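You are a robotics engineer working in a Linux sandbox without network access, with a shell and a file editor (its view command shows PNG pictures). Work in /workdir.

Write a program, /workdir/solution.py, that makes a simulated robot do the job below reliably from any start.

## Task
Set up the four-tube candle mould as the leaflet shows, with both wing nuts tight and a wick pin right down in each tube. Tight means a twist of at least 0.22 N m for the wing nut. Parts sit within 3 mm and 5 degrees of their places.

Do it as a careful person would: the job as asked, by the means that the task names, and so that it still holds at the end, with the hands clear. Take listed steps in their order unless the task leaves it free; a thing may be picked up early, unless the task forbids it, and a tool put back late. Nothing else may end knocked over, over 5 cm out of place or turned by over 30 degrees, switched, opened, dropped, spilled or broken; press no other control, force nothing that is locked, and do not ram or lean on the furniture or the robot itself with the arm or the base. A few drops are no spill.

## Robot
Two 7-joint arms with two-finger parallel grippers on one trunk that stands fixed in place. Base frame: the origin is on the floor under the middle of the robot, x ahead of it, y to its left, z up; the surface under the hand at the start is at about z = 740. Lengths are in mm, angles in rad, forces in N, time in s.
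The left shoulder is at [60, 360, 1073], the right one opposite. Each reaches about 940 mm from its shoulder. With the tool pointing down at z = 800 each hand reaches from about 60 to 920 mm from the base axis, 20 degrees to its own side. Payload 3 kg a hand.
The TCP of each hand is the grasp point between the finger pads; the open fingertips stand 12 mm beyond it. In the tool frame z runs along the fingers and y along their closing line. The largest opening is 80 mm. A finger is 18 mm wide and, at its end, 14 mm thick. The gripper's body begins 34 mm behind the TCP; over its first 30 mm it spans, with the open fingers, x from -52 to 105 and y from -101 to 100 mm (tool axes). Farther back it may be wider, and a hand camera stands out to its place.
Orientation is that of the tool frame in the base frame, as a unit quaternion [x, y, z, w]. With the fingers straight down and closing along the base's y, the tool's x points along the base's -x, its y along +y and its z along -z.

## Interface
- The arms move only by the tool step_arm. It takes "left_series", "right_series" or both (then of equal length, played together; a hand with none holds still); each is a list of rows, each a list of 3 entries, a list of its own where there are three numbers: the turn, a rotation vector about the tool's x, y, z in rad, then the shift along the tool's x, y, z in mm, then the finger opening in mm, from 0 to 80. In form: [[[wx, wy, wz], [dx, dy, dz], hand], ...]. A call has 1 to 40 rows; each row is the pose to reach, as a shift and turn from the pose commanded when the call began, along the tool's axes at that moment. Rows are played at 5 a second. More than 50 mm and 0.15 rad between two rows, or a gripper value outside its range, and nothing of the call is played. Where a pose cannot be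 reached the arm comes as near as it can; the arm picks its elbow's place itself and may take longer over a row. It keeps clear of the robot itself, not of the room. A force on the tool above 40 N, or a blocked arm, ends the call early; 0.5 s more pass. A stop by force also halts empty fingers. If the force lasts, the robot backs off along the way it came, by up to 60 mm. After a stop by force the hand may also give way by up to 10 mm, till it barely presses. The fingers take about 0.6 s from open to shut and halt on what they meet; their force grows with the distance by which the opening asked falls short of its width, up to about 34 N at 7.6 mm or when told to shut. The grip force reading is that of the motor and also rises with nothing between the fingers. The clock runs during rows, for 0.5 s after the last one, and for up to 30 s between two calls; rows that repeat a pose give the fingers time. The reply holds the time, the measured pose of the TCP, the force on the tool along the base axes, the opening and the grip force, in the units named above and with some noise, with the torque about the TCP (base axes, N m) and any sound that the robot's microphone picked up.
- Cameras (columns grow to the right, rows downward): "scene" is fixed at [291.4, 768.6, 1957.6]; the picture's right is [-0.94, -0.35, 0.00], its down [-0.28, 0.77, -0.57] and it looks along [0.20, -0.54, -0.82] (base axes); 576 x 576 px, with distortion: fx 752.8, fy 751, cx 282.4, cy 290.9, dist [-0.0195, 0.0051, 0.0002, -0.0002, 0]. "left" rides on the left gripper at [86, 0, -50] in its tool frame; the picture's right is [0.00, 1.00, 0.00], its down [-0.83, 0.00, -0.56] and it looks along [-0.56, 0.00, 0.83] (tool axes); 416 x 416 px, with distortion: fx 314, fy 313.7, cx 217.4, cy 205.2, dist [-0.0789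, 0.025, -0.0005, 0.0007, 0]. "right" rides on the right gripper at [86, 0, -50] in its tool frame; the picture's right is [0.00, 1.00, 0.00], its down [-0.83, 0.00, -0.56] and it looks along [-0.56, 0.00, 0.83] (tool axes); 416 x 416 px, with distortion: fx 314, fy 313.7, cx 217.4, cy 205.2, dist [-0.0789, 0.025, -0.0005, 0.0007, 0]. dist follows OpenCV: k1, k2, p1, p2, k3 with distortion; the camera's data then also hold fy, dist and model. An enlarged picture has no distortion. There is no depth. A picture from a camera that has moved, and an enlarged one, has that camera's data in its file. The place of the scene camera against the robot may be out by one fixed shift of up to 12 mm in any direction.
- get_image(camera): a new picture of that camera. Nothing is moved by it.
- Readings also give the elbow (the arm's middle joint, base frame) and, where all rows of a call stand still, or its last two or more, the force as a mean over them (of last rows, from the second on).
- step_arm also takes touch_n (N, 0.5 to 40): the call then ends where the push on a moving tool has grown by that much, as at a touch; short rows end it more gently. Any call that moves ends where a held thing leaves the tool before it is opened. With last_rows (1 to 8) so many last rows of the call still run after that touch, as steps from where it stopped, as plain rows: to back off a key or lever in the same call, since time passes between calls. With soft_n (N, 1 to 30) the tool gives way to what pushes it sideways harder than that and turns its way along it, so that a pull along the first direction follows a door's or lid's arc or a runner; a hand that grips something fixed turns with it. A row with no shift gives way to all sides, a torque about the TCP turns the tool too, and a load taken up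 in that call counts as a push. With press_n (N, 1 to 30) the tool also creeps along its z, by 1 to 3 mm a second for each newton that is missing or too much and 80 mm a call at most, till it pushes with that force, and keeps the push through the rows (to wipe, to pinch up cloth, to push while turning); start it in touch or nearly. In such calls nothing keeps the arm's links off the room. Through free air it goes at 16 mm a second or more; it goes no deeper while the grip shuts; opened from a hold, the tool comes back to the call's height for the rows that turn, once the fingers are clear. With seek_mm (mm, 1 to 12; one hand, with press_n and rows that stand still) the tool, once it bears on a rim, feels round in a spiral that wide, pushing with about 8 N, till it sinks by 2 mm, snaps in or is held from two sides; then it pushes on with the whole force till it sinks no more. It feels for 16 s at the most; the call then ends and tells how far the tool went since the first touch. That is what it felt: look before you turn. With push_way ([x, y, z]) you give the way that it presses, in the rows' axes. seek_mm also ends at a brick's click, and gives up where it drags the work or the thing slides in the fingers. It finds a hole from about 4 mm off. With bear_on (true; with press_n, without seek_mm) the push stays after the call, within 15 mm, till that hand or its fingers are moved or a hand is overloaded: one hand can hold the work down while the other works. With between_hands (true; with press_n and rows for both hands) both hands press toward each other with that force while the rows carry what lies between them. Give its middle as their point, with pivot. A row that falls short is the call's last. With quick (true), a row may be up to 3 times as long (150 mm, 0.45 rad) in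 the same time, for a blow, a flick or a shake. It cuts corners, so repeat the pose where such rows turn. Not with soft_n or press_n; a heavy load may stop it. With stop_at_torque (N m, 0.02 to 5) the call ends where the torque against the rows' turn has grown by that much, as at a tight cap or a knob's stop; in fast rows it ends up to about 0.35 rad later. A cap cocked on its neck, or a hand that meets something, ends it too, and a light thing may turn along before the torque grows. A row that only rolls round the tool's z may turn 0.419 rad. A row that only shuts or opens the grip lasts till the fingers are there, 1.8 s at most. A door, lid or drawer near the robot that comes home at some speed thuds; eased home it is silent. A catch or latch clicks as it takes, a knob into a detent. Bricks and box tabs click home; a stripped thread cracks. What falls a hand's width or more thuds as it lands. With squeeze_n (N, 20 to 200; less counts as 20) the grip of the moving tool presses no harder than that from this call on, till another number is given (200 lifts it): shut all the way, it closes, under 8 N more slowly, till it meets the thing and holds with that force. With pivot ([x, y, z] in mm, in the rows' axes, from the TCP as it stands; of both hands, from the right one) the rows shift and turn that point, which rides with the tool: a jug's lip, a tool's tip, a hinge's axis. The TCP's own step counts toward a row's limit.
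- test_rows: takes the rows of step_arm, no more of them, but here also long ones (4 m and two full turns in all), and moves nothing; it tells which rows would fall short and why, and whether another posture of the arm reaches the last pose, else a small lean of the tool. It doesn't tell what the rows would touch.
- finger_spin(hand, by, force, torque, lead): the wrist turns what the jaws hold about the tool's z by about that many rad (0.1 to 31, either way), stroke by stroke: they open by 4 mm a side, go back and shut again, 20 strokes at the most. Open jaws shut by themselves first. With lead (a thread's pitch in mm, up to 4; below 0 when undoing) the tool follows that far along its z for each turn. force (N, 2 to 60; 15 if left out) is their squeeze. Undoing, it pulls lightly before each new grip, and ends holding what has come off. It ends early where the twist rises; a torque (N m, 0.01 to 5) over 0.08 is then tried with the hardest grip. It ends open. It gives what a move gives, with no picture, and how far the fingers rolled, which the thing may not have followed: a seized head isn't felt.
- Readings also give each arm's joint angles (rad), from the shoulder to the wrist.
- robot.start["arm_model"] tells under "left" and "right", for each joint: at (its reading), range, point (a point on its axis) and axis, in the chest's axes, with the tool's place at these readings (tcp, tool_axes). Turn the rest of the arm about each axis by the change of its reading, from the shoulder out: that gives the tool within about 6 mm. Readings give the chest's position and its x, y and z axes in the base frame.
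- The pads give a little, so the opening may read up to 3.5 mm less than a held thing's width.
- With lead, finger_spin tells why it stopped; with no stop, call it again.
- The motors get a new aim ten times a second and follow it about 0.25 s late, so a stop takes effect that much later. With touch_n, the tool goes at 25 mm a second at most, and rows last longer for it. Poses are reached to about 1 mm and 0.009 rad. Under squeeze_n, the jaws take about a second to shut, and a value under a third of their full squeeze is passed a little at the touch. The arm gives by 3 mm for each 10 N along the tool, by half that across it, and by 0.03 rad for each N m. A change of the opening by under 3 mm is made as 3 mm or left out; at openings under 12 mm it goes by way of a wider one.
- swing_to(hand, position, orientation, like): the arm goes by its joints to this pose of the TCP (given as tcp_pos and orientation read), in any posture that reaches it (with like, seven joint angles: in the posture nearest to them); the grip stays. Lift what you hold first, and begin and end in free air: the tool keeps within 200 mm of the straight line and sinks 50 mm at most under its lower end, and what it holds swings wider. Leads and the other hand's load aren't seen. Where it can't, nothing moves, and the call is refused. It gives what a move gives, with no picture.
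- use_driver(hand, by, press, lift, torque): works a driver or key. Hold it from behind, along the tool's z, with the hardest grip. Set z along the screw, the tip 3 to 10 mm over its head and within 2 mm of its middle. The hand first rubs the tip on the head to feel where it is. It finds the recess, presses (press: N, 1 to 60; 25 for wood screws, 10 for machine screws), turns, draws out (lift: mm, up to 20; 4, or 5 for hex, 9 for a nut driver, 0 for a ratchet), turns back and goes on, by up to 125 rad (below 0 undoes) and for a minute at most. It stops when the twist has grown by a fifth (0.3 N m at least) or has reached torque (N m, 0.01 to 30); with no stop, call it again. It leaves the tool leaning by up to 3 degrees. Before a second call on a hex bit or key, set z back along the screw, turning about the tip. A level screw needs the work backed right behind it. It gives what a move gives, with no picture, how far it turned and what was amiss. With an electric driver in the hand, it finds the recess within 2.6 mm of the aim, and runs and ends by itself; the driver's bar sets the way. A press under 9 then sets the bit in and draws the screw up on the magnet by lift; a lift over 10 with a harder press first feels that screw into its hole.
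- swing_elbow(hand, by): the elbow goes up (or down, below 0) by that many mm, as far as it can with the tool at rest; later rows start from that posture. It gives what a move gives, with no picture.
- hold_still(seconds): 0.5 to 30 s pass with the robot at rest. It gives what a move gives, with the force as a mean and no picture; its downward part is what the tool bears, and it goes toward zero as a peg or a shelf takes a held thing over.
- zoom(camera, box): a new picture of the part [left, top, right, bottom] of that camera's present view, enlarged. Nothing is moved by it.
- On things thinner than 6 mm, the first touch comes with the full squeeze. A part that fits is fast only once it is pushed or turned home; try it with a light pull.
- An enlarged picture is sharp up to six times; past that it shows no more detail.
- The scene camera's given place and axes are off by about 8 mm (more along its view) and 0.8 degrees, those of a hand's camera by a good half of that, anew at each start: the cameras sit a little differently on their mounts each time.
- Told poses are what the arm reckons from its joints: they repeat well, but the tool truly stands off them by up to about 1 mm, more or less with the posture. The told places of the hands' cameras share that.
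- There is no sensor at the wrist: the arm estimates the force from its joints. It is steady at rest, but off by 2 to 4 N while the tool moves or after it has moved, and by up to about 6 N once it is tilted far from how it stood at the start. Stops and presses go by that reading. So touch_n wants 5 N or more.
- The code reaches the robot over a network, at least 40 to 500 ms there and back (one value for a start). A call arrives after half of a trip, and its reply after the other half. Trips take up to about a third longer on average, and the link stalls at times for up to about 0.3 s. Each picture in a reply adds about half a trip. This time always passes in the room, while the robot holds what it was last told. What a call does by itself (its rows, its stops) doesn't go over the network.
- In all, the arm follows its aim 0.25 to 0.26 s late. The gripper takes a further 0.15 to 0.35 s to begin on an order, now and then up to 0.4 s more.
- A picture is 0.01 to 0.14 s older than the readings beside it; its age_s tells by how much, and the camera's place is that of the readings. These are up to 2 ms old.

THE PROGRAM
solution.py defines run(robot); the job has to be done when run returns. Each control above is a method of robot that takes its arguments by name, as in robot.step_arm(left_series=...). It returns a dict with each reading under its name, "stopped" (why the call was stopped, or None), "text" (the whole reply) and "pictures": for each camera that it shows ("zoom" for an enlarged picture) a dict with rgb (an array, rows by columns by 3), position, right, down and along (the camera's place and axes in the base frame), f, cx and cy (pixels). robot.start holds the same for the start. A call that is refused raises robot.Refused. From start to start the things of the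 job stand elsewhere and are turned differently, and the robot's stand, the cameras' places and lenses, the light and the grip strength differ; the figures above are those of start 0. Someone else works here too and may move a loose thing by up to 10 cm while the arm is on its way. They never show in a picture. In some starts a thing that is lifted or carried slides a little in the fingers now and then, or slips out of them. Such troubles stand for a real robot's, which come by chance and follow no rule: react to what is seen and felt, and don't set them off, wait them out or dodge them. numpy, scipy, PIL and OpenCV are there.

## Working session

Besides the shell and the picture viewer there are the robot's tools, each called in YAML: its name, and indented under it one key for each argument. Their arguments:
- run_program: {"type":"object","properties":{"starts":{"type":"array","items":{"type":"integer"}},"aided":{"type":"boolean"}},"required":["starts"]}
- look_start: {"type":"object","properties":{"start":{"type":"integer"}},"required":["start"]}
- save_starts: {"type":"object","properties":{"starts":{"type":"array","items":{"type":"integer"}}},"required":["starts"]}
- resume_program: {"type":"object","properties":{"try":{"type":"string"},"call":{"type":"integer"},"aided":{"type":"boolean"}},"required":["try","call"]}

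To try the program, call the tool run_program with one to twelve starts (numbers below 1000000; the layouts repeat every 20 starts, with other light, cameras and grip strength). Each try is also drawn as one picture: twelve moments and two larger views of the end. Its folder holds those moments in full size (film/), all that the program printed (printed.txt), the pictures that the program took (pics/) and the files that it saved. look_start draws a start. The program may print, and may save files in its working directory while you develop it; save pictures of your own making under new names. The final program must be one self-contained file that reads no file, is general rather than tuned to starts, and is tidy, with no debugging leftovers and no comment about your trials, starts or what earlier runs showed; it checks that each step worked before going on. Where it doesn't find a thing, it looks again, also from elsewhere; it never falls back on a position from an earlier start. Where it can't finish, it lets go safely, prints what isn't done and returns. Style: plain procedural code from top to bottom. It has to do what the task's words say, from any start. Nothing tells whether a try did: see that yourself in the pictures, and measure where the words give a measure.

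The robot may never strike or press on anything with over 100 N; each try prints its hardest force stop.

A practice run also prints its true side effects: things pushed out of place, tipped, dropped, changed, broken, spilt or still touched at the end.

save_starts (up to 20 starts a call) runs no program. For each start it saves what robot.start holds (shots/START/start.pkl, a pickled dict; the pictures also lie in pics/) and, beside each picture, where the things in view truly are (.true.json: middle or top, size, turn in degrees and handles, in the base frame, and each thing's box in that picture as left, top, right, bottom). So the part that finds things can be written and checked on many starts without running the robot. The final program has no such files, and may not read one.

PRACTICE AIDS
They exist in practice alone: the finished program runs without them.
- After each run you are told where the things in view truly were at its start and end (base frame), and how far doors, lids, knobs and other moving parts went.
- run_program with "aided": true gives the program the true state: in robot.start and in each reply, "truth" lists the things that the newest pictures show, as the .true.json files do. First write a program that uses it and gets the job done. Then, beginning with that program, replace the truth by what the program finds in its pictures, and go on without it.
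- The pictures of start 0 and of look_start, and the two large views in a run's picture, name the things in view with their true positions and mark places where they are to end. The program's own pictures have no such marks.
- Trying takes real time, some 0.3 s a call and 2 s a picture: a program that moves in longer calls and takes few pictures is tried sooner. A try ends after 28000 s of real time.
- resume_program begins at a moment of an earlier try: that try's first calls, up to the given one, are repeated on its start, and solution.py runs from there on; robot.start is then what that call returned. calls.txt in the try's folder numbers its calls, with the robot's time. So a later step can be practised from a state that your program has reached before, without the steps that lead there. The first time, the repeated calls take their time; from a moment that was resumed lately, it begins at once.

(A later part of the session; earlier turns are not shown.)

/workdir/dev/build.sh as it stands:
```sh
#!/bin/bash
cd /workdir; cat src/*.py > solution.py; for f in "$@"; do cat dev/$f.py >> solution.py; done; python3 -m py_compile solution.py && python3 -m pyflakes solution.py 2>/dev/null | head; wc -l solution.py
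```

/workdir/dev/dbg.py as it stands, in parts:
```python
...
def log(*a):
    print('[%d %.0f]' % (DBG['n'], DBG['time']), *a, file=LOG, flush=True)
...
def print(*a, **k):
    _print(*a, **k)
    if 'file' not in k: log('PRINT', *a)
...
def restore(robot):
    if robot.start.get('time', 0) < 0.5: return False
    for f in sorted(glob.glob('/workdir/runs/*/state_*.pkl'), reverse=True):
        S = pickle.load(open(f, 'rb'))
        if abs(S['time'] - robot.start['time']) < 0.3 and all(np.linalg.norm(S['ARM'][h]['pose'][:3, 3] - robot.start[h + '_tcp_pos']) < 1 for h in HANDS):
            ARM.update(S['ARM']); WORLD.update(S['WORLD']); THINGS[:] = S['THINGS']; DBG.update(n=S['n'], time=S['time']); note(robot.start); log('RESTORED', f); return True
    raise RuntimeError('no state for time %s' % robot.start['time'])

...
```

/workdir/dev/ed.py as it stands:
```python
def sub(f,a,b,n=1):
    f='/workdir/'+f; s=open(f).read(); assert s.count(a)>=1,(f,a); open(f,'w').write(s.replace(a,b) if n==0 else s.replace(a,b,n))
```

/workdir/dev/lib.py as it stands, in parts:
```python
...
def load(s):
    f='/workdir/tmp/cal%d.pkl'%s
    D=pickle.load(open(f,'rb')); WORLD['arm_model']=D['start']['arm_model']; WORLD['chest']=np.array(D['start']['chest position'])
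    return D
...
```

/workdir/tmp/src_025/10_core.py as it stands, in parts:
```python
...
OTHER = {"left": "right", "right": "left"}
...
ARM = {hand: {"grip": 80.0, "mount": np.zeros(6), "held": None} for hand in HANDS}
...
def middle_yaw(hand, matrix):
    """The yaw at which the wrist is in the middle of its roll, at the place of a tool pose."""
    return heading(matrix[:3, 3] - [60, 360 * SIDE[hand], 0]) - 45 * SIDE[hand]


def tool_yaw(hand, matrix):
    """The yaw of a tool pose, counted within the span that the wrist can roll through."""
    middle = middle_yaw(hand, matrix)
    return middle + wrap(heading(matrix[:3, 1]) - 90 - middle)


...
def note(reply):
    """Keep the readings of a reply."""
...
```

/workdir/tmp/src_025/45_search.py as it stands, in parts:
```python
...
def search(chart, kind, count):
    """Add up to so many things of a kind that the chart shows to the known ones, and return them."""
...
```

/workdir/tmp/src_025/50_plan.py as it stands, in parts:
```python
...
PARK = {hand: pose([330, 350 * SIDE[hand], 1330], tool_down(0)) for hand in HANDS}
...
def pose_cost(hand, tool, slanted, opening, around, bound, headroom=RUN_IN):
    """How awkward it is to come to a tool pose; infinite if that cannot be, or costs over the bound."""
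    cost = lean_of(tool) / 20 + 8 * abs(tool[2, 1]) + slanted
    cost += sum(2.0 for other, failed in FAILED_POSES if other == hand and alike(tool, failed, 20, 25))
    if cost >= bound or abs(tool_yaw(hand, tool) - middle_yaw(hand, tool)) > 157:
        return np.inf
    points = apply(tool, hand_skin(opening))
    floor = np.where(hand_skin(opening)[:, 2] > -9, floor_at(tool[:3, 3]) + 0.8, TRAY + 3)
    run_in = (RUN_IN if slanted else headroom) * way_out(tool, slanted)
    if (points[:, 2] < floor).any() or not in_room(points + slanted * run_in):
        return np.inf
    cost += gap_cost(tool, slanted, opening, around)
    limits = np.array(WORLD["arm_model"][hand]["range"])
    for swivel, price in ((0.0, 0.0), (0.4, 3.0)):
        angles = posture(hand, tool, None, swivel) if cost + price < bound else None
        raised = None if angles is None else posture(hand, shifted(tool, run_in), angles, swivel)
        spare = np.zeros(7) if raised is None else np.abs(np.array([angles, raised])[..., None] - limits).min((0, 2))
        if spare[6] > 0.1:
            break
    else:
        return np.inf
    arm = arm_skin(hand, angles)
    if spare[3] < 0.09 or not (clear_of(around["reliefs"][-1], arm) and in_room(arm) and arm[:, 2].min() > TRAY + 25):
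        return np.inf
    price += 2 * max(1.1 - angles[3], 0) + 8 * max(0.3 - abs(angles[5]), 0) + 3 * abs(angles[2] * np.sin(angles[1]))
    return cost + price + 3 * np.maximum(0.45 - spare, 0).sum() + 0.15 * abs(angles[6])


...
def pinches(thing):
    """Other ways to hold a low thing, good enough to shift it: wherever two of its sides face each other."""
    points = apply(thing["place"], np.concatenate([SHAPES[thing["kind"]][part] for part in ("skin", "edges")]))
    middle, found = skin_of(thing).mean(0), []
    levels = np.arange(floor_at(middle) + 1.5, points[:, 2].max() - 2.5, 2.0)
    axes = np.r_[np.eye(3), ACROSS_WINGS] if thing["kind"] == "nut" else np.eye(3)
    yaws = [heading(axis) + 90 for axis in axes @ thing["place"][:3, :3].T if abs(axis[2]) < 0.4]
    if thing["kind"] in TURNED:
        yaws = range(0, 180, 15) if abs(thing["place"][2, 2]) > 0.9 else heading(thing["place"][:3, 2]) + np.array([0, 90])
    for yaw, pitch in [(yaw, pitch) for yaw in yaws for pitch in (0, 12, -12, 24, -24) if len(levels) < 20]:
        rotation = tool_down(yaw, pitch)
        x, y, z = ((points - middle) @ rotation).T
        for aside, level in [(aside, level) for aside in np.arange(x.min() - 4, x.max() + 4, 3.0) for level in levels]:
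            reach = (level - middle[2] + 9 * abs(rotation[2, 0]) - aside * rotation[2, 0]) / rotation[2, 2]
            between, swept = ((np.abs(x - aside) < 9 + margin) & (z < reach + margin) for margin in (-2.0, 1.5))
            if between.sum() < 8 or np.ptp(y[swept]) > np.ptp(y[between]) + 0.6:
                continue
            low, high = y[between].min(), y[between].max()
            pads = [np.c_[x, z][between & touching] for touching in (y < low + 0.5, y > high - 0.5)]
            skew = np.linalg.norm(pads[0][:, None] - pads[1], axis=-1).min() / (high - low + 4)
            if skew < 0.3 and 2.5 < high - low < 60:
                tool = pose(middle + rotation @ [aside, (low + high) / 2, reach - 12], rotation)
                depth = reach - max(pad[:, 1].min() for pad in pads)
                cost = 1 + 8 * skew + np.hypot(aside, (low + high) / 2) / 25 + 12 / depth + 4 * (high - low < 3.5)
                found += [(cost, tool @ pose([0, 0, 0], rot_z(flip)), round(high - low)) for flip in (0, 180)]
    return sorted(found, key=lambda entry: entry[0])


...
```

View /workdir/runs/025_start95/film.png

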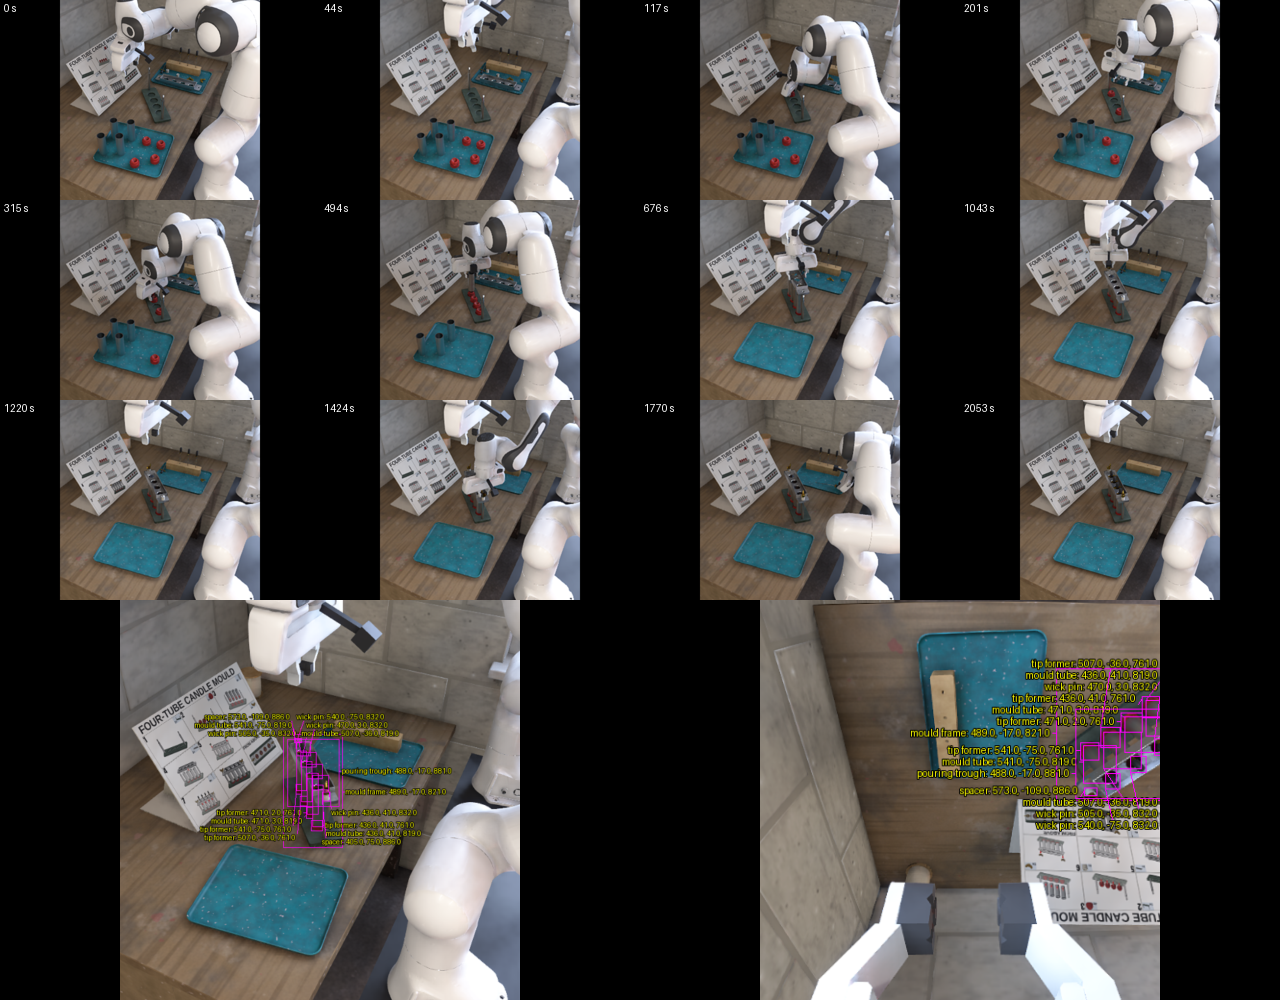

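```bash
cd /workdir && sed -n 486,512p runs/025_start95/log.txt | cut -c1-330; echo; sed -n 458,482p runs/025_start52/log.txt | cut -c1-200; echo; sed -n 534,556p runs/025_start52/log.txt | cut -c1-200;  echo; sed -n 459,482p runs/025_start81/log.txt | cut -c1-200
```

```text
[671 1662] swing_to r {'hand': 'right'} pos [ 329.9 -350.  1330.2] F [1.8 1.7 0.1] M [-0.33  0.03 -0.19] open 79.5 | 
[674 1667] swing_to l {'hand': 'left'} pos [ 498.6  177.8 1237.8] F [1.3 0.  0.7] M [0.2  0.27 0.06] open 27.0 | 
[675 1670] swing_to l {'hand': 'left'} pos [ 509.9  -77.1 1055.2] F [ 2.3  0.8 -0.9] M [0.07 0.23 0.21] open 27.0 | 
[676 1673] swing_to l {'hand': 'left'} pos [ 331.3 -273.1  812.2] F [ 3.6  0.8 -0.9] M [0.07 0.45 0.02] open 27.0 | 
[678 1674]   fit#148 pin  [ 0.09 -0.05 -0.05] [-7.   -0.7   0.57] sup 0.83 at [ 354.78 -270.59  750.74]
[679 1678] step_arm l {'touch_n': 8.0} pos [ 331.5 -273.4  758.2] F [ 1.6 -0.4  0.3] M [0.19 0.18 0.23] open 27.0 | 
[680 1680] step_arm l {'touch_n': 6.0} pos [ 331.5 -273.9  757.7] F [2.3 1.  0. ] M [0.05 0.3  0.19] open 27.0 | stopped in row 4 (left hand): touch
[682 1684]   width 11.5
[684 1689] GO FAILED [ 330.98 -273.25 1099.8 ] miss [ 8.15  0.13 62.17] [ 0.1   0.   -0.01] [ 1.17  0.45  0.03  1.55 -0.17  1.13  1.42] g: 79.5 right_grasp_force: 0.1 right_joint angles: [0.037, -0.785, 0.0, 2.084, 0.002, 1.845, 0.028] right_elbow: [-105.2, -365.9, 1355.0] left joints allow a turn about the tool's z of: [4.538, 
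[684 1689] PRINT Setback: the left hand did not get through (out of reach)
[685 1692] hold_still r {'seconds': 1.5} pos [ 330.3 -349.9 1330.1] F [0.3 2.4 0.1] M [-0.41 -0.09 -0.06] open 79.5 | 
[687 1694] GO FAILED [ 331.08 -272.16 1097.1 ] miss [ 8.03 -0.8  59.46] [-0.02 -0.01 -0.  ] [ 1.17  0.45  0.03  1.55 -0.17  1.13  1.42] g: 79.5 right_grasp_force: 0.0 right_joint angles: [0.037, -0.785, 0.0, 2.084, 0.002, 1.845, 0.028] right_elbow: [-105.2, -365.9, 1355.0] left joints allow a turn about the tool's z of: [4.538, 
[687 1694] PRINT Setback: the left hand did not get through (out of reach)
[688 1697] hold_still r {'seconds': 1.5} pos [ 330.3 -349.9 1330. ] F [0.2 2.5 0.1] M [-0.42 -0.09 -0.07] open 79.5 | 
[690 1699] GO FAILED [ 331.08 -272.16 1097.1 ] miss [ 8.03 -0.8  59.46] [-0.02 -0.01 -0.  ] [ 1.17  0.45  0.03  1.55 -0.17  1.13  1.42] g: 79.5 right_grasp_force: 0.0 right_joint angles: [0.037, -0.785, 0.0, 2.084, 0.002, 1.845, 0.028] right_elbow: [-105.2, -365.9, 1355.0] left joints allow a turn about the tool's z of: [4.538, 
[690 1699] PRINT Setback: the left hand did not get through (out of reach)
[691 1702] hold_still r {'seconds': 1.5} pos [ 330.3 -349.9 1330. ] F [0.4 2.4 0.2] M [-0.42 -0.07 -0.08] open 79.5 | 
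[692 1703] swing_to l {'hand': 'left'} pos [ 331.2 -273.6  793.3] F [1.6 0.8 0.1] M [0.1  0.13 0.26] open 11.5 | 
[694 1705]   fit#149 pin held [-1.54 -0.13  0.89] [-0.38 -1.11 -0.02] sup 0.79 at [ 355.86 -270.45  785.61]
[694 1705]   fit#150 pin held [-0.01 -0.05 -0.14] [ 0.09 -0.03 -1.98] sup 0.80 at [ 356.   -270.41  785.56]
[694 1705]   fit#151 pin held [-1.25 -0.2   1.62] [ 0.05 -1.98 -0.25] sup 0.75 at [ 357.69 -270.27  785.  ]
[695 1712] step_arm l {'touch_n': 7.0} pos [ 328.7 -274.8  757.3] F [0.9 2.6 2.4] M [0.11 0.09 0.23] open 11.8 | 
[695 1712]   let go pin [ 355.62 -271.33  749.5 ] F [0.9 2.6 2.4]
[699 1722] swing_to l {'hand': 'left'} pos [ 508.3  -79.6 1055.1] F [ 1.4  1.  -1.5] M [0.11 0.19 0.13] open 20.8 | 
[700 1724] swing_to l {'hand': 'left'} pos [ 497.8  178.2 1237.7] F [ 2.9 -0.6  0.7] M [0.3  0.47 0.17] open 20.8 | 
[701 1726] swing_to l {'hand': 'left'} pos [ 330.   350.2 1329.9] F [ 3.  -0.7 -1.2] M [0.24 0.43 0.05] open 20.8 | 
[703 1730] swing_to r {'hand': 'right'} pos [ 416.1 -264.1  987.8] F [0.4 0.8 0.2] M [-0.26 -0.07 -0.01] open 79.5 | 

[604 1354]   fit#157 frame  [ 0.19  0.13 -0.  ] [ 0.  0. -0.] sup 0.81 at [642.41 167.46 740.  ]
[605 1365] step_arm r {'touch_n': 7.0} pos [614.9 164.3 907.9] F [-0.1 -0.7  1.4] M [0.06 0.05 0.27] open 11.7 | stopped in row 37 (right hand): touch
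[605 1365]   let go pin [617.51 164.71 875.36] F [-0.1 -0.7  1.4]
[608 1369]   fit#158 pin  [ 0.01 -0.14 -1.14] [-0.06 -0.4  -0.42] sup 0.77 at [616.44 164.16 876.06]
[608 1369]   fit#159 pin  [-0.    0.01  0.01] [ 0.01 -0.   -0.01] sup 0.77 at [616.43 164.15 876.07]
[608 1369] CHECKPOINT pin 26
[608 1369] TAKE pin right cost 12.1 lean 24 yaw 122  open 52 [ 866.78 -298.58  756.12] to rest [691.   -26.   746.49] tip 90
[611 1404] swing_to r {'hand': 'right'} pos [787.  -47.5 889. ] F [-0.5 -0.1 -0.4] M [-0.08 -0.11  0.14] open 51.7 | 
[612 1406] swing_to r {'hand': 'right'} pos [ 866.5 -298.5  808.7] F [-1.1  0.6 -0.2] M [-0.11 -0.05  0.  ] open 51.7 | 
[614 1408]   fit#160 pin  [-0.65  0.39 -0.7 ] [ 3.35 -3.17  0.85] sup 0.70 at [ 865.39 -296.55  745.43]
[615 1411] step_arm r {'touch_n': 8.0} pos [ 866.  -298.5  756.4] F [-0.3  1.6  1.2] M [-0.07 -0.22  0.19] open 51.7 | 
[616 1413] step_arm r {'touch_n': 6.0} pos [ 866.4 -298.3  754.6] F [1.7 2.  3.3] M [-0.2  -0.21  0.21] open 51.5 | 
[617 1415]   shut 37.2
[618 1417]   width 37.2
[620 1424] step_arm r {} pos [688.4 -25.8 850.9] F [-0.2 -1.   1.7] M [ 0.03 -0.26  0.13] open 27.0 | heard: thud stopped in row 25 (right hand): the held thing left the tool; the commanded pose is no
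[620 1424] GO FAILED [688.57 -26.13 850.93] miss [0.15 0.33 0.09] [-0.17 -0.08  0.02] [0.43 1.03 0.02 0.98 0.15 1.47 0.41] 3.1] right joints allow a turn about the tool's z of: [1.745, -4.363] chest p
[620 1424] PRINT Setback: the right hand did not get through (stopped in row 25 (right hand): the held thing left the tool; the commanded pose is now the measured one)
[621 1426] hold_still r {'seconds': 1.5} pos [688.4 -25.9 850.9] F [ 0.4 -0.9  1.2] M [ 0.02 -0.21  0.11] open 0.0 | 
[621 1426]   let go pin [690.79 -25.99 841.82] F [ 0.4 -0.9  1.2]
[623 1430] NO ROUTE right [ 742.67  -26.25 1077.  ]
[625 1434] swing_to r {'hand': 'right'} pos [ 712.1  -90.5 1069.7] F [-0.7  0.3 -0.1] M [-0.11 -0.13  0.16] open 80.1 | 
[628 1438] swing_to r {'hand': 'right'} pos [ 745.9  -38.5 1076. ] F [-1.1  0.  -0.2] M [ 0.01 -0.17  0.16] open 80.1 | 
[631 1444] swing_to r {'hand': 'right'} pos [ 697.    29.5 1070.1] F [-0.5  0.1  0. ] M [-0.14 -0.1   0.03] open 80.1 | 
[634 1448] swing_to r {'hand': 'right'} pos [ 659.7  -21.6 1062.3] F [-0.9  0.3  0. ] M [-0.15 -0.17 -0.13] open 80.1 | 
[635 1450] swing_to r {'hand': 'right'} pos [ 593.9  -78.  1040.8] F [-1.1  0.4  0.2] M [-0.1  -0.07  0.06] open 80.1 | 

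[692 1608]   fit#180 pin  [-0.01  0.04  0.12] [ 0.01 -0.   -0.05] sup 0.81 at [ 546.99 -303.68  871.72]
[693 1614] step_arm r {'touch_n': 8.0} pos [ 547.2 -303.4  904.2] F [-0.7  0.6  2.7] M [-0.23 -0.23  0.24] open 26.5 | 
[695 1618]   width 11.7
[697 1622] swing_to r {'hand': 'right'} pos [ 665.4 -190.9 1070.5] F [-1.4  1.3  0.7] M [-0.23 -0.33  0.04] open 11.7 | 
[698 1624] swing_to r {'hand': 'right'} pos [ 733.7  -23.1 1071.7] F [-0.5 -0.1 -0.7] M [ 0.06 -0.16  0.09] open 11.7 | 
[699 1626] swing_to r {'hand': 'right'} pos [ 720.8  177.1 1084.1] F [-1.2  1.1 -1.4] M [-0.18 -0.37 -0.14] open 11.7 | 
[701 1628]   fit#181 pin held [-4.61  0.16  3.4 ] [-1.52  2.87 -1.37] sup 0.60 at [ 720.13  175.6  1025.41]
[701 1628]   fit#182 pin held [-0.01 -0.05 -0.24] [ 0.05 -0.05 -2.77] sup 0.60 at [ 720.08  175.6  1025.17]
[701 1628]   fit#183 pin held [-2.71  0.23  1.25] [0.07 1.51 0.38] sup 0.55 at [ 719.45  175.35 1022.68]
[701 1628]   fit#184 frame  [-1.23 -0.58 -0.18] [ 0.    0.   -0.05] sup 0.90 at [642.19 167.27 739.82]
[703 1632]   fit#185 pin held [ 0.11 -0.29 -0.13] [-0.34 -0.26  0.01] sup 0.59 at [ 720.    176.33 1011.  ]
[703 1632]   fit#186 pin held [-0.02  0.02  0.05] [ 0.01 -0.07 -0.02] sup 0.59 at [ 720.02  176.35 1011.05]
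[703 1632]   fit#187 pin held [ 0.12 -0.02 -0.07] [ 0.01 -0.04 -0.06] sup 0.59 at [ 720.07  176.36 1011.17]
[703 1632]   fit#188 frame  [-0.08 -0.15 -0.01] [0. 0. 0.] sup 0.93 at [642.11 167.12 739.99]
[704 1642] step_arm r {'touch_n': 7.0} pos [723.7 178.3 912. ] F [-0.1  0.3  0.4] M [ 0.33 -0.04  0.22] open 11.7 | 
[704 1642]   let go pin [719.08 177.63 872.13] F [-0.1  0.3  0.4]
[707 1646]   fit#189 pin  [ 1.3   0.88 -0.06] [-0.61  3.79  0.25] sup 0.72 at [722.41 177.74 877.17]
[707 1646]   fit#190 pin  [-0.01 -0.01  0.02] [-0.06 -0.01  0.07] sup 0.71 at [722.39 177.75 877.19]
[707 1646] PRINT Setback: the pin does not sit right
[708 1655] hold_still r {'seconds': 1.5} pos [724.1 177.9 943.7] F [-1.5  0.1 -0.6] M [ 0.06 -0.31  0.  ] open 21.6 | 
[708 1655] TAKE pin left cost 1.3 lean 4 yaw 7  open 27 [721.01 177.65 908.36] to seat
[710 1660] swing_to r {'hand': 'right'} pos [ 760.6  -19.9 1022.7] F [-0.2  0.9 -1.2] M [-0.06 -0.2  -0.01] open 21.6 | 
[711 1661] swing_to r {'hand': 'right'} pos [ 717.5 -212.  1062.1] F [-1.   0.5 -0.8] M [-0.04 -0.15  0.14] open 21.6 | 

[628 1359] swing_to l {'hand': 'left'} pos [539.1  78.5 961.5] F [ 0.  -1.1  0.3] M [-0.06  0.15  0.23] open 27.0 | 
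[630 1360]   fit#145 pin  [-0.64 -0.7  -0.28] [ -0.27  -0.12 -12.25] sup 0.71 at [537.43  79.36 877.08]
[630 1360]   fit#146 pin  [0.   0.02 0.04] [-0.02 -0.01  0.  ] sup 0.71 at [537.42  79.38 877.12]
[631 1368] step_arm l {'touch_n': 8.0} pos [538.9  76.8 908.6] F [-2.  -0.5  1.4] M [-0.16 -0.12  0.28] open 27.0 | 
[633 1372]   width 11.7
[635 1378] swing_to l {'hand': 'left'} pos [ 539.3   81.7 1083.3] F [-0.2 -1.9 -1.7] M [ 0.1  -0.04  0.18] open 11.7 | 
[637 1379]   fit#147 pin held [-0.84 -0.16  0.97] [-0.18  1.34 -0.28] sup 0.66 at [ 538.88   79.91 1030.44]
[637 1379]   fit#148 pin held [ 0.01 -0.05 -0.05] [ 0.06 -0.07  0.13] sup 0.66 at [ 538.92   79.94 1030.38]
[637 1379]   fit#149 pin held [-0.13 -0.05  0.08] [-0.07  0.11  0.  ] sup 0.67 at [ 538.98   79.98 1030.32]
[637 1379]   fit#150 frame  [-0.88 -0.91  0.2 ] [ 0.    0.   -0.01] sup 0.83 at [603.   120.82 740.2 ]
[639 1383]   fit#151 pin held [0.06 0.24 0.08] [-0.05 -0.27  0.02] sup 0.63 at [ 536.77   79.45 1011.27]
[639 1383]   fit#152 pin held [0.02 0.05 0.05] [-0.03  0.03 -0.06] sup 0.63 at [ 536.71   79.44 1011.32]
[639 1383]   fit#153 pin held [ 0. -0. -0.] [-0. -0. -0.] sup 0.63 at [ 536.71   79.44 1011.32]
[639 1383]   fit#154 frame  [0.1  0.13 0.11] [0. 0. 0.] sup 0.84 at [603.1  120.96 740.11]
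[640 1394] step_arm l {'touch_n': 7.0} pos [539.2  80.7 908.8] F [ 0.7 -1.   0. ] M [0.05 0.09 0.2 ] open 11.7 | stopped in row 38 (left hand): touch
[640 1394]   let go pin [537.98  80.01 876.21] F [ 0.7 -1.   0. ]
[643 1397]   fit#155 pin  [ 0.02  0.05 -0.59] [ 0.12 -0.13  7.35] sup 0.74 at [537.15  79.26 876.71]
[643 1397]   fit#156 pin  [-0.01 -0.03 -0.04] [ 0.02 -0.01  0.09] sup 0.75 at [537.18  79.27 876.67]
[643 1397] PRINT Setback: the pin does not sit right
[644 1403] hold_still r {'seconds': 1.5} pos [ 329.9 -350.1 1330.7] F [-0.7  1.7  0.7] M [-0.5  -0.18 -0.07] open 21.3 | 
[644 1403] TAKE pin left cost 1.6 lean 0 yaw -140  open 27 [537.12  79.21 907.67] to seat
[647 1411] swing_to l {'hand': 'left'} pos [536.9  79.1 960.3] F [ 0.1 -1.8 -1. ] M [-0.03  0.12  0.18] open 26.7 | 
[649 1412]   fit#157 pin  [-0.53 -0.03  0.2 ] [-0.27  0.47  0.01] sup 0.73 at [536.85  79.36 876.86]
[649 1412]   fit#158 pin  [-0.  0. -0.] [0.01 0.01 0.01] sup 0.73 at [536.84  79.35 876.86]
```

```bash
cd /workdir && for s in 40 47 48 81; do echo == $s; grep -vE "swing_to|hold_still" runs/025_start$s/log.txt | grep -B2 -A3 "no longer" | cut -c1-170; done; grep -h seek_mm runs/025_*/log.txt | cut -c1-330
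```

```text
== 40
[82 242] TAKE former left cost 7.7 lean 6 yaw -150 slanted open 43 [512.45 304.74 776.45] to seat
[90 262]   fit#19 former  [-4.78 -1.51  0.26] [0. 0. 0.] sup 0.04 at [508.53 303.72 744.26]
[91 265] PRINT Setback: the former is no longer where it was seen
[107 294] search former 1 [([494, 368, 759], 0)]
[107 294] TAKE former left cost 1.7 lean 0 yaw -30  open 43 [493.77 367.85 776.5 ] to seat
[112 311]   fit#20 former  [ 0.92 -0.5  -0.22] [0. 0. 0.] sup 0.91 at [494.69 367.35 743.78]
== 47
[79 188] TAKE former left cost 1.9 lean 12 yaw -0  open 43 [395.2  340.43 776.29] to seat
[85 203]   fit#19 former  [0.14 2.27 0.94] [0. 0. 0.] sup 0.05 at [393.36 342.7  744.94]
[86 205] PRINT Setback: the former is no longer where it was seen
[100 226] search former 1 [([437, 300, 759], 0)]
[100 226] TAKE former left cost 1.4 lean 6 yaw -30  open 43 [438.09 299.43 776.45] to seat
[105 239]   fit#20 former  [-0.34  0.34 -0.12] [0. 0. 0.] sup 0.90 at [436.89 300.27 743.88]
== 48
[109 257] TAKE former left cost 5.2 lean 12 yaw 15  open 43 [427.   319.07 776.29] to seat
[113 276]   fit#20 former  [ 3.   -5.97 -0.05] [0. 0. 0.] sup 0.08 at [431.9  313.61 743.95]
[114 277] PRINT Setback: the former is no longer where it was seen
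[130 300] search former 1 [([460, 413, 759], 0)]
[130 300] TAKE former left cost 6.0 lean 24 yaw 105  open 54 [458.07 421.7  760.12] to rest [378. 376. 744.] tip 0
[134 335]   fit#21 former  [-0.4   0.02 -0.11] [0. 0. 0.] sup 0.90 at [459.89 413.45 743.89]
== 81
[242 573] TAKE nut left cost 8.2 lean 12 yaw -89 slanted open 55 [ 530.83 -235.53  760.98] to seat
[252 599]   fit#68 nut  [ 1.64 -2.25 -1.31] [0.   0.   1.44] sup 0.14 at [ 532.41 -238.04  742.69]
[253 601] PRINT Setback: the nut is no longer where it was seen
[272 633] search nut 1 [([494, -199, 755], 0)]
[272 633] TAKE nut right cost 1.4 lean 6 yaw -84  open 55 [ 494.21 -198.84  760.99] to seat
[276 646]   fit#69 nut  [ 0.51 -0.21 -0.43] [ 0.    0.   -0.02] sup 0.89 at [ 494.71 -198.95  743.57]
[79 238] step_arm l {'press_n': 10, 'seek_mm': 2.5} pos [554.2  17.7 778.8] F [-0.8 -0.3  1. ] M [ 0.18  0.11 -0.09] open 27.6 | the left tool went since the first touch: [0.3, -0.4, -0.1] stopped in row 3 (left hand): it sank and bears again, or is held from two sides; the commanded pose is now the measured one
[98 233] step_arm l {'press_n': 10, 'seek_mm': 2.5} pos [451.7   3.9 779.1] F [ 0.  -0.7  1. ] M [-0.31 -0.11 -0.02] open 27.8 | the left tool went since the first touch: [-0.3, -0.1, -5.3] stopped in row 3 (left hand): it sank and bears again, or is held from two sides; the commanded pose is now the measured one
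[213 489] step_arm r {'press_n': 10, 'seek_mm': 2.5} pos [601.3 -11.8 894.9] F [2.1 1.  3.1] M [-0.13  0.36  0.19] open 16.8 | the right tool went since the first touch: [-0.4, -0.8, -12.5] stopped in row 3 (right hand): it sank and bears again, or is held from two sides; the commanded pose is now the measured one
[39 103] step_arm l {'press_n': 10, 'seek_mm': 2.5} pos [490.3 -45.2 778.7] F [-0.8 -1.   1.9] M [0.23 0.02 0.1 ] open 27.9 | the left tool went since the first touch: [-1.4, 0.1, -4.7] stopped in row 3 (left hand): it sank and bears again, or is held from two sides; the commanded pose is now the measured one
```

```bash
cd /workdir && for r in runs/02[2345]_start*; do grep -E "STROKE|     M |CHECKPOINT" $r/log.txt | awk -v r=$r '/STROKE/{ if (flag) {print buf; print $0; flag=0} else if ($8>0.14 && $8<0.3) {print "== " r; print buf; print $0; flag=1}; buf=""; next} / M /{buf=buf " | M " $4 " yaw " $6}' ; done | cut -c1-260 | head -40; grep -E "STROKE|     M |stop_at" runs/025_start81/log.txt | tail -5 | cut -c1-220;  grep -E "STROKE|     M |stop_at" runs/025_start40/log.txt | tail -8 | cut -c1-220
```

```text
== runs/022_start22
 | M 0.20 yaw -54
[317 743]   STROKE right from 126 twist 0.17 idle 0.03 nut [599.28 -11.6  897.45] h 3.3
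 | M 0.08 yaw -54
[326 758]   STROKE right from 127 twist 0.05 idle 0.03 nut [599.82 -12.14 896.9 ] h 2.8
== runs/022_start22
 | M 0.18 yaw -39
[480 1056]   STROKE right from 142 twist 0.15 idle 0.03 nut [350.3   12.58 896.09] h 1.9
 | M -0.04 yaw -39
[489 1076]   STROKE right from 141 twist 0.09 idle -0.13 nut [350.24  12.34 895.28] h 1.1
== runs/022_start22
 | M 0.17 yaw -39
[516 1135]   STROKE right from 142 twist 0.20 idle -0.03 nut [350.42  12.52 894.08] h -0.1
 | M 0.44 yaw 120
[524 1149]   STROKE right from 171 twist 0.56 idle -0.12 nut [350.48  12.46 893.78] h -0.4
== runs/022_start26
 | M 0.14 yaw -57
[323 703]   STROKE right from 122 twist 0.19 idle -0.05 nut [612.94  11.99 896.89] h 2.7
 | M -0.01 yaw -57
[332 717]   STROKE right from 124 twist -0.02 idle 0.01 nut [612.4   12.41 896.35] h 2.2
== runs/022_start28
 | M 0.14 yaw -58
[368 809]   STROKE right from 121 twist 0.24 idle -0.10 nut [493.27 -92.17 894.09] h -0.0
 | M 0.27 yaw 108 | M 0.42 yaw 103
[377 824]   STROKE right from 150 twist 0.44 idle -0.02 nut [493.21 -92.11 893.66] h -0.4
== runs/022_start51
 | M 0.27 yaw -53
[445 898]   STROKE right from 127 twist 0.28 idle -0.01 nut [501.38 -26.07 893.89] h -0.3
 | M 0.39 yaw 107
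[453 910]   STROKE right from 157 twist 0.32 idle 0.07 nut [501.38 -26.13 893.47] h -0.8
== runs/023_start23
 | M 0.29 yaw -52
[523 1059]   STROKE right from 128 twist 0.17 idle 0.12 nut [533.03 112.13 897.24] h 3.0
 | M 0.08 yaw -52
[532 1071]   STROKE right from 128 twist -0.10 idle 0.18 nut [532.61 112.79 896.59] h 2.4
== runs/023_start41
 | M 0.37 yaw -165
[391 862]   STROKE left from 14 twist 0.22 idle 0.15 nut [496.77  54.29 893.96] h 0.0
 | M 0.37 yaw -9 | M 0.49 yaw -14 | M 0.71 yaw -19
[401 879]   STROKE left from 39 twist 0.62 idle 0.09 nut [496.77  54.29 893.76] h -0.2
[579 1244]   STROKE left from 45 twist 0.00 idle 0.15 nut [708.53 188.2  894.87] h 0.5
[585 1259] step_arm l {'stop_at_torque': 0.6} pos [708.9 188.  910.1] F [ 2.4 -3.3 -0.2] M [-0.22  0.07  0.7 ] open 14.7 | 
[586 1260] step_arm l {'stop_at_torque': 0.6} pos [708.9 188.  910.1] F [ 3.2 -3.   0.5] M [-0.24  0.01  0.82] open 15.0 | 
[587 1262]      M 0.74 yaw -134 open 15.0 F [ 2.7 -3.6 -0.5]
[588 1263]   STROKE left from 45 twist 0.63 idle 0.11 nut [708.77 187.66 894.37] h 0.0
[525 1240]   STROKE right from 124 twist 0.04 idle -0.18 nut [691.03  74.83 894.16] h 0.1
[531 1256] step_arm r {'stop_at_torque': 0.6} pos [691.5  74.7 908.1] F [-3.7 -2.   0.5] M [ 0.18 -0.17  0.18] open 15.1 | 
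[532 1258] step_arm r {'stop_at_torque': 0.6} pos [691.6  74.7 908.1] F [-0.9 -1.  -4.1] M [ 0.2   0.01 -0.03] open 15.1 | 
[533 1260]      M -0.15 yaw -54 open 15.1 F [-4.8 -1.3 -1.4]
[534 1263]   STROKE right from 127 twist 0.02 idle -0.17 nut [691.09  74.83 894.09] h 0.0
[540 1275] step_arm r {'stop_at_torque': 0.6} pos [691.5  75.  909.1] F [-0.7 -1.4  0.8] M [ 0.03 -0.42  0.08] open 14.3 | stopped in row 8 (right hand): the torque grew by the amount asked; the commanded pose is now the
[541 1276]      M 0.32 yaw 76 open 14.6 F [-1.8 -1.3  1.2]
[542 1278]   STROKE right from 126 twist 0.34 idle -0.02 nut [691.09  74.83 893.89] h -0.2
```

```bash
cd /workdir && cat > /tmp/an.py <<'EOF'
import re,glob,numpy as np
T=[];F=[]
for f in sorted(glob.glob('/workdir/runs/02[2345]_start*/log.txt')):
    t=[]
    for l in open(f):
        m=re.search(r'STROKE (\w+) from \S+ twist (\S+) idle (\S+).* h (\S+)',l)
        if m and float(m.group(4))>0.8: t.append(float(m.group(2)))
        elif m and float(m.group(2))>0.3: F.append(float(m.group(2)))
    if t: print(f[14:26],'%.3f %.3f'%(np.mean(t),np.std(t)),end=' | ')
    T+=t
print(); print(len(T),np.mean(T),np.std(T),np.percentile(T,[0,1,5,50,95,99,100])); print(np.sort(F))
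EOF
python3 /tmp/an.py; grep -h "hold_still" runs/025_start95/log.txt | cut -c1-200; ls runs/025_start40; tail -5 runs/025_start40/calls.txt | cut -c1-200
```

```text
022_start21/ 0.021 0.040 | 022_start22/ -0.004 0.101 | 022_start24/ 0.018 0.027 | 022_start26/ 0.004 0.081 | 022_start28/ 0.032 0.034 | 022_start51/ 0.035 0.065 | 023_start23/ 0.011 0.067 | 023_start25/ 0.030 0.040 | 023_start41/ 0.022 0.026 | 023_start44/ 0.005 0.075 | 023_start46/ 0.017 0.064 | 023_start55/ 0.052 0.079 | 023_start71/ 0.030 0.062 | 024_start29/ 0.028 0.093 | 024_start32/ 0.016 0.038 | 024_start36/ 0.053 0.091 | 024_start38/ 0.038 0.071 | 024_start39/ 0.025 0.028 | 024_start61/ -0.007 0.043 | 024_start75/ -0.000 0.048 | 025_start40/ 0.023 0.123 | 025_start42/ 0.036 0.063 | 025_start47/ 0.024 0.047 | 025_start48/ 0.015 0.042 | 025_start52/ 0.002 0.066 | 025_start81/ -0.024 0.104 | 025_start95/ 0.038 0.054 | 
452 0.019889380530973454 0.06970377379968135 [-0.26   -0.17   -0.1     0.02    0.1445  0.21    0.27  ]
[0.32 0.32 0.33 0.34 0.35 0.37 0.38 0.4  0.4  0.42 0.44 0.44 0.45 0.45
 0.45 0.47 0.47 0.48 0.49 0.5  0.5  0.51 0.52 0.52 0.53 0.54 0.54 0.54
 0.55 0.56 0.56 0.56 0.56 0.57 0.57 0.58 0.59 0.59 0.6  0.62 0.63 0.63
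 0.64 0.65 0.65 0.69 0.72 0.74 0.77 0.78]
[71 219] hold_still r {'seconds': 1.5} pos [ 330.7 -350.9 1329.2] F [ 1.3 -0.3 -0.1] M [ 0.01 -0.04 -0.19] open 80.0 | 
[144 418] hold_still r {'seconds': 1.5} pos [ 330.7 -350.2 1329.8] F [ 1.   0.3 -0.3] M [-0.07 -0.02 -0.08] open 38.0 | 
[685 1692] hold_still r {'seconds': 1.5} pos [ 330.3 -349.9 1330.1] F [0.3 2.4 0.1] M [-0.41 -0.09 -0.06] open 79.5 | 
[688 1697] hold_still r {'seconds': 1.5} pos [ 330.3 -349.9 1330. ] F [0.2 2.5 0.1] M [-0.42 -0.09 -0.07] open 79.5 | 
[691 1702] hold_still r {'seconds': 1.5} pos [ 330.3 -349.9 1330. ] F [0.4 2.4 0.2] M [-0.42 -0.07 -0.08] open 79.5 | 
calls.txt
film
film.png
fits
log.txt
noroute_0544.pkl
pics
printed.txt
solution.py
state_0022.pkl
state_0041.pkl
state_0061.pkl
state_0082.pkl
state_0126.pkl
state_0146.pkl
state_0164.pkl
state_0182.pkl
state_0200.pkl
state_0222.pkl
state_0240.pkl
state_0276.pkl
state_0409.pkl
state_0544.pkl
state_0592.pkl
state_0614.pkl
state_0634.pkl
state_0659.pkl
655 1586.0 s step_arm
656 1587.9 s swing_to
657 1589.7 s swing_to
658 1592.0 s swing_to
659 1593.5 s step_arm
```

```bash
cd /workdir && cat > /tmp/e.py <<'EOF'
exec(open('/workdir/dev/ed.py').read())
sub('src/50_plan.py','''    if cost >= bound or abs(tool_yaw(hand, tool) - middle_yaw(hand, tool)) > 157:
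''','''    under_other = np.linalg.norm((tool - PARK[OTHER[hand]])[:2, 3]) < 220
    if cost >= bound or under_other or abs(tool_yaw(hand, tool) - middle_yaw(hand, tool)) > 157:
''')
sub('src/50_plan.py','''                cost = 1 + 8 * skew + np.hypot(aside, (low + high) / 2) / 25 + 12 / depth + 4 * (high - low < 3.5)
''','''                off_knob = thing["kind"] == "pin" and abs(high - low - 13) > 2
                cost = 1 + 8 * skew + np.hypot(aside, (low + high) / 2) / 25 + 12 / depth + 4 * off_knob
''')
EOF
python3 /tmp/e.py; grep CHECKPOINT runs/025_start40/log.txt | tail -8
cat > dev/exp_twist.py <<'EOF'

_fingers2 = fingers
def fingers(robot, hand, opening):
    if opening == 54 and ARM[hand]['opening'] < 30:
        a = [ARM[hand]['moment'][2]] + [note(robot.hold_still(seconds=s))[hand + '_moment'][2] for s in (0.5, 0.5, 2)]
        p, f = ARM[hand]['pose'], ARM[hand]['force']
        _fingers2(robot, hand, opening)
        b = [ARM[hand]['moment'][2]] + [note(robot.hold_still(seconds=s))[hand + '_moment'][2] for s in (0.5, 0.5, 2)]
        log('EXP', np.array(a), np.array(b), 'shift', (ARM[hand]['pose'] - p)[:3, 3], 'yaw %.2f' % (tool_yaw(hand, ARM[hand]['pose']) - tool_yaw(hand, p)), 'F', f, ARM[hand]['force'])
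    else: _fingers2(robot, hand, opening)
STEPS = [s for s in STEPS if s[0] != 'pin']
EOF
dev/build.sh dbg exp_twist; grep STROKE runs/025_start40/log.txt | cut -c1-70
```

```text
[240 620] CHECKPOINT spacer 125
[276 735] CHECKPOINT nut -125
[409 1004] CHECKPOINT nut 125
[544 1281] CHECKPOINT pin -78
[592 1403] CHECKPOINT pin -26
[614 1463] CHECKPOINT pin 26
[634 1520] CHECKPOINT pin 78
[659 1594] CHECKPOINT end
1942 solution.py
[309 809]   STROKE right from 54 twist 0.16 idle 0.14 nut [461.29 -22.
[318 826]   STROKE right from 125 twist 0.21 idle -0.37 nut [461.29 -2
[327 844]   STROKE right from 125 twist -0.14 idle -0.07 nut [461.11 -
[336 861]   STROKE right from 125 twist -0.10 idle -0.06 nut [461.29 -
[345 876]   STROKE right from 125 twist 0.19 idle -0.27 nut [461.05 -2
[354 892]   STROKE right from 125 twist -0.06 idle 0.00 nut [461.35 -2
[363 907]   STROKE right from 123 twist 0.08 idle -0.27 nut [461.29 -2
[372 923]   STROKE right from 125 twist 0.08 idle -0.14 nut [461.23 -2
[381 945]   STROKE right from 125 twist 0.07 idle -0.13 nut [461.83 -2
[390 963]   STROKE right from 125 twist 0.04 idle -0.04 nut [461.35 -2
[399 985]   STROKE right from 125 twist 0.14 idle -0.24 nut [461.35 -2
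[407 1000]   STROKE right from 138 twist 0.52 idle -0.11 nut [461.35 -
[444 1084]   STROKE right from 39 twist -0.04 idle -0.10 nut [691.69  
[453 1100]   STROKE right from 126 twist 0.10 idle -0.34 nut [691.45  
[462 1117]   STROKE right from 125 twist -0.20 idle 0.00 nut [691.33  
[471 1134]   STROKE right from 126 twist 0.16 idle -0.30 nut [691.27  
[480 1151]   STROKE right from 125 twist 0.06 idle 0.01 nut [691.39  7
[489 1167]   STROKE right from 126 twist 0.03 idle -0.22 nut [691.33  
[498 1182]   STROKE right from 126 twist -0.15 idle -0.04 nut [690.91 
[507 1201]   STROKE right from 124 twist -0.06 idle -0.17 nut [691.45 
[516 1220]   STROKE right from 126 twist 0.07 idle -0.04 nut [691.09  
[525 1240]   STROKE right from 124 twist 0.04 idle -0.18 nut [691.03  
[534 1263]   STROKE right from 127 twist 0.02 idle -0.17 nut [691.09  
[542 1278]   STROKE right from 126 twist 0.34 idle -0.02 nut [691.09  
```

resume_program:
  try: "025_start40"
  call: 276

```text
start 40: the program crashed; ended at 736 s after 0 calls; force stops 0; side effects: none; picture: runs/026_start40/film.png
truly, at the start (base frame, mm): mould frame middle [576.0, 27.0, 821.0], turned -157.0 degrees; tip former middle [427.0, 377.0, 759.0], turned -89.0 degrees; mould tube middle [567.0, 380.0, 799.0], turned -89.0 degrees; wick pin middle [500.0, -358.0, 826.0], turned -89.0 degrees; tip former middle [429.0, 292.0, 759.0], turned -89.0 degrees; mould tube middle [569.0, 295.0, 799.0], turned -89.0 degrees; wick pin middle [552.0, -357.0, 826.0], turned -89.0 degrees; tip former middle [509.0, 376.0, 759.0], turned -62.0 degrees; mould tube middle [655.0, 418.0, 799.0], turned -22.0 degrees; wick pin middle [603.0, -355.0, 826.0], turned -89.0 degrees; tip former middle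 [514.0, 305.0, 759.0], turned -4.0 degrees; mould tube middle [659.0, 321.0, 799.0], turned 61.0 degrees; wick pin middle [782.0, -234.0, 744.0], turned 38.0 degrees; pouring trough middle [555.0, -210.0, 756.0], turned 1.0 degrees; spacer middle [592.0, -303.0, 752.0], turned -43.0 degrees; spacer middle [676.0, -296.0, 752.0], turned 17.0 degrees
truly, at the end (base frame, mm): mould frame middle [576.0, 27.0, 821.0], turned -157.0 degrees; tip former middle [649.0, 57.0, 761.0], turned 158.0 degrees; mould tube middle [504.0, -4.0, 819.0], turned -95.0 degrees; wick pin middle [500.0, -358.0, 826.0], turned -89.0 degrees; tip former middle [505.0, -4.0, 761.0], turned -96.0 degrees; mould tube middle [601.0, 37.0, 819.0], turned -96.0 degrees; wick pin middle [552.0, -357.0, 826.0], turned -89.0 degrees; tip former middle [553.0, 16.0, 761.0], turned -143.0 degrees; mould tube middle [553.0, 16.0, 819.0], turned -29.0 degrees; wick pin middle [603.0, -355.0, 826.0], turned -89.0 degrees; tip former middle [601.0, 36.0, 761.0], turned 49.0 degrees; mould tube middle [649.0, 57.0, 819.0], turned -67.0 degrees; pouring trough middle [576.0, 26.0, 881.0], turned 23.0 degrees; spacer middle [692.0, 75.0, 886.0], turned -179.0 degrees; spacer middle [461.0, -23.0, 886.0], turned -35.0 degrees; wing nut middle [456.0, -288.0, 755.0], turned 1.0 degrees
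Traceback (most recent call last):
  File "solution.py", line 1913, in run
    if restore(robot): wake = survey = lambda robot: None
       ~~~~~~~^^^^^^^
  File "solution.py", line 1888, in restore
    raise RuntimeError('no state for time %s' % robot.start['time'])
RuntimeError: no state for time 735.5
```

```bash
cd /workdir && python3 -c "
import pickle; S=pickle.load(open('runs/025_start40/state_0276.pkl','rb')); print(S['time'], S['ARM']['right']['pose'][:3,3])"; sed -n 274,278p runs/025_start40/calls.txt; sed -i "s/robot.start\['time'\]) < 0.3/robot.start['time']) < 2/" dev/dbg.py; dev/build.sh dbg exp_twist
```

```text
735.1 [690.8  74.7 930.7]
274 733.0 s step_arm
275 735.1 s step_arm
276 735.5 s zoom
277 743.4 s step_arm
278 745.0 s step_arm
1942 solution.py
```

resume_program:
  try: "025_start40"
  call: 276

```text
start 40: the program ran to its end; ended at 1554 s after 419 calls; force stops 0; side effects: none; picture: runs/027_start40/film.png
truly, at the start (base frame, mm): mould frame middle [576.0, 27.0, 821.0], turned -157.0 degrees; tip former middle [427.0, 377.0, 759.0], turned -89.0 degrees; mould tube middle [567.0, 380.0, 799.0], turned -89.0 degrees; wick pin middle [500.0, -358.0, 826.0], turned -89.0 degrees; tip former middle [429.0, 292.0, 759.0], turned -89.0 degrees; mould tube middle [569.0, 295.0, 799.0], turned -89.0 degrees; wick pin middle [552.0, -357.0, 826.0], turned -89.0 degrees; tip former middle [509.0, 376.0, 759.0], turned -62.0 degrees; mould tube middle [655.0, 418.0, 799.0], turned -22.0 degrees; wick pin middle [603.0, -355.0, 826.0], turned -89.0 degrees; tip former middle [514.0, 305.0, 759.0], turned -4.0 degrees; mould tube middle [659.0, 321.0, 799.0], turned 61.0 degrees; wick pin middle [782.0, -234.0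, 744.0], turned 38.0 degrees; pouring trough middle [555.0, -210.0, 756.0], turned 1.0 degrees; spacer middle [592.0, -303.0, 752.0], turned -43.0 degrees; spacer middle [676.0, -296.0, 752.0], turned 17.0 degrees
truly, at the end (base frame, mm): mould frame middle [577.0, 26.0, 821.0], turned -157.0 degrees; tip former middle [649.0, 56.0, 761.0], turned 158.0 degrees; mould tube middle [505.0, -5.0, 819.0], turned -95.0 degrees; wick pin middle [500.0, -358.0, 826.0], turned -89.0 degrees; tip former middle [505.0, -5.0, 761.0], turned -96.0 degrees; mould tube middle [601.0, 36.0, 819.0], turned -96.0 degrees; wick pin middle [552.0, -357.0, 826.0], turned -89.0 degrees; tip former middle [553.0, 16.0, 761.0], turned -143.0 degrees; mould tube middle [553.0, 16.0, 819.0], turned -29.0 degrees; wick pin middle [603.0, -355.0, 826.0], turned -89.0 degrees; tip former middle [601.0, 36.0, 761.0], turned 49.0 degrees; mould tube middle [649.0, 56.0, 819.0], turned -67.0 degrees; wick pin middle [782.0, -234.0, 744.0], turned 38.0 degrees; pouring trough middle [577.0, 25.0, 880.0], turned 23.0 degrees; spacer middle [692.0, 74.0, 886.0], turned -180.0 degrees; spacer middle [462.0, -23.0, 886.0], turned -35.0 degrees
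The mould is set up.
```

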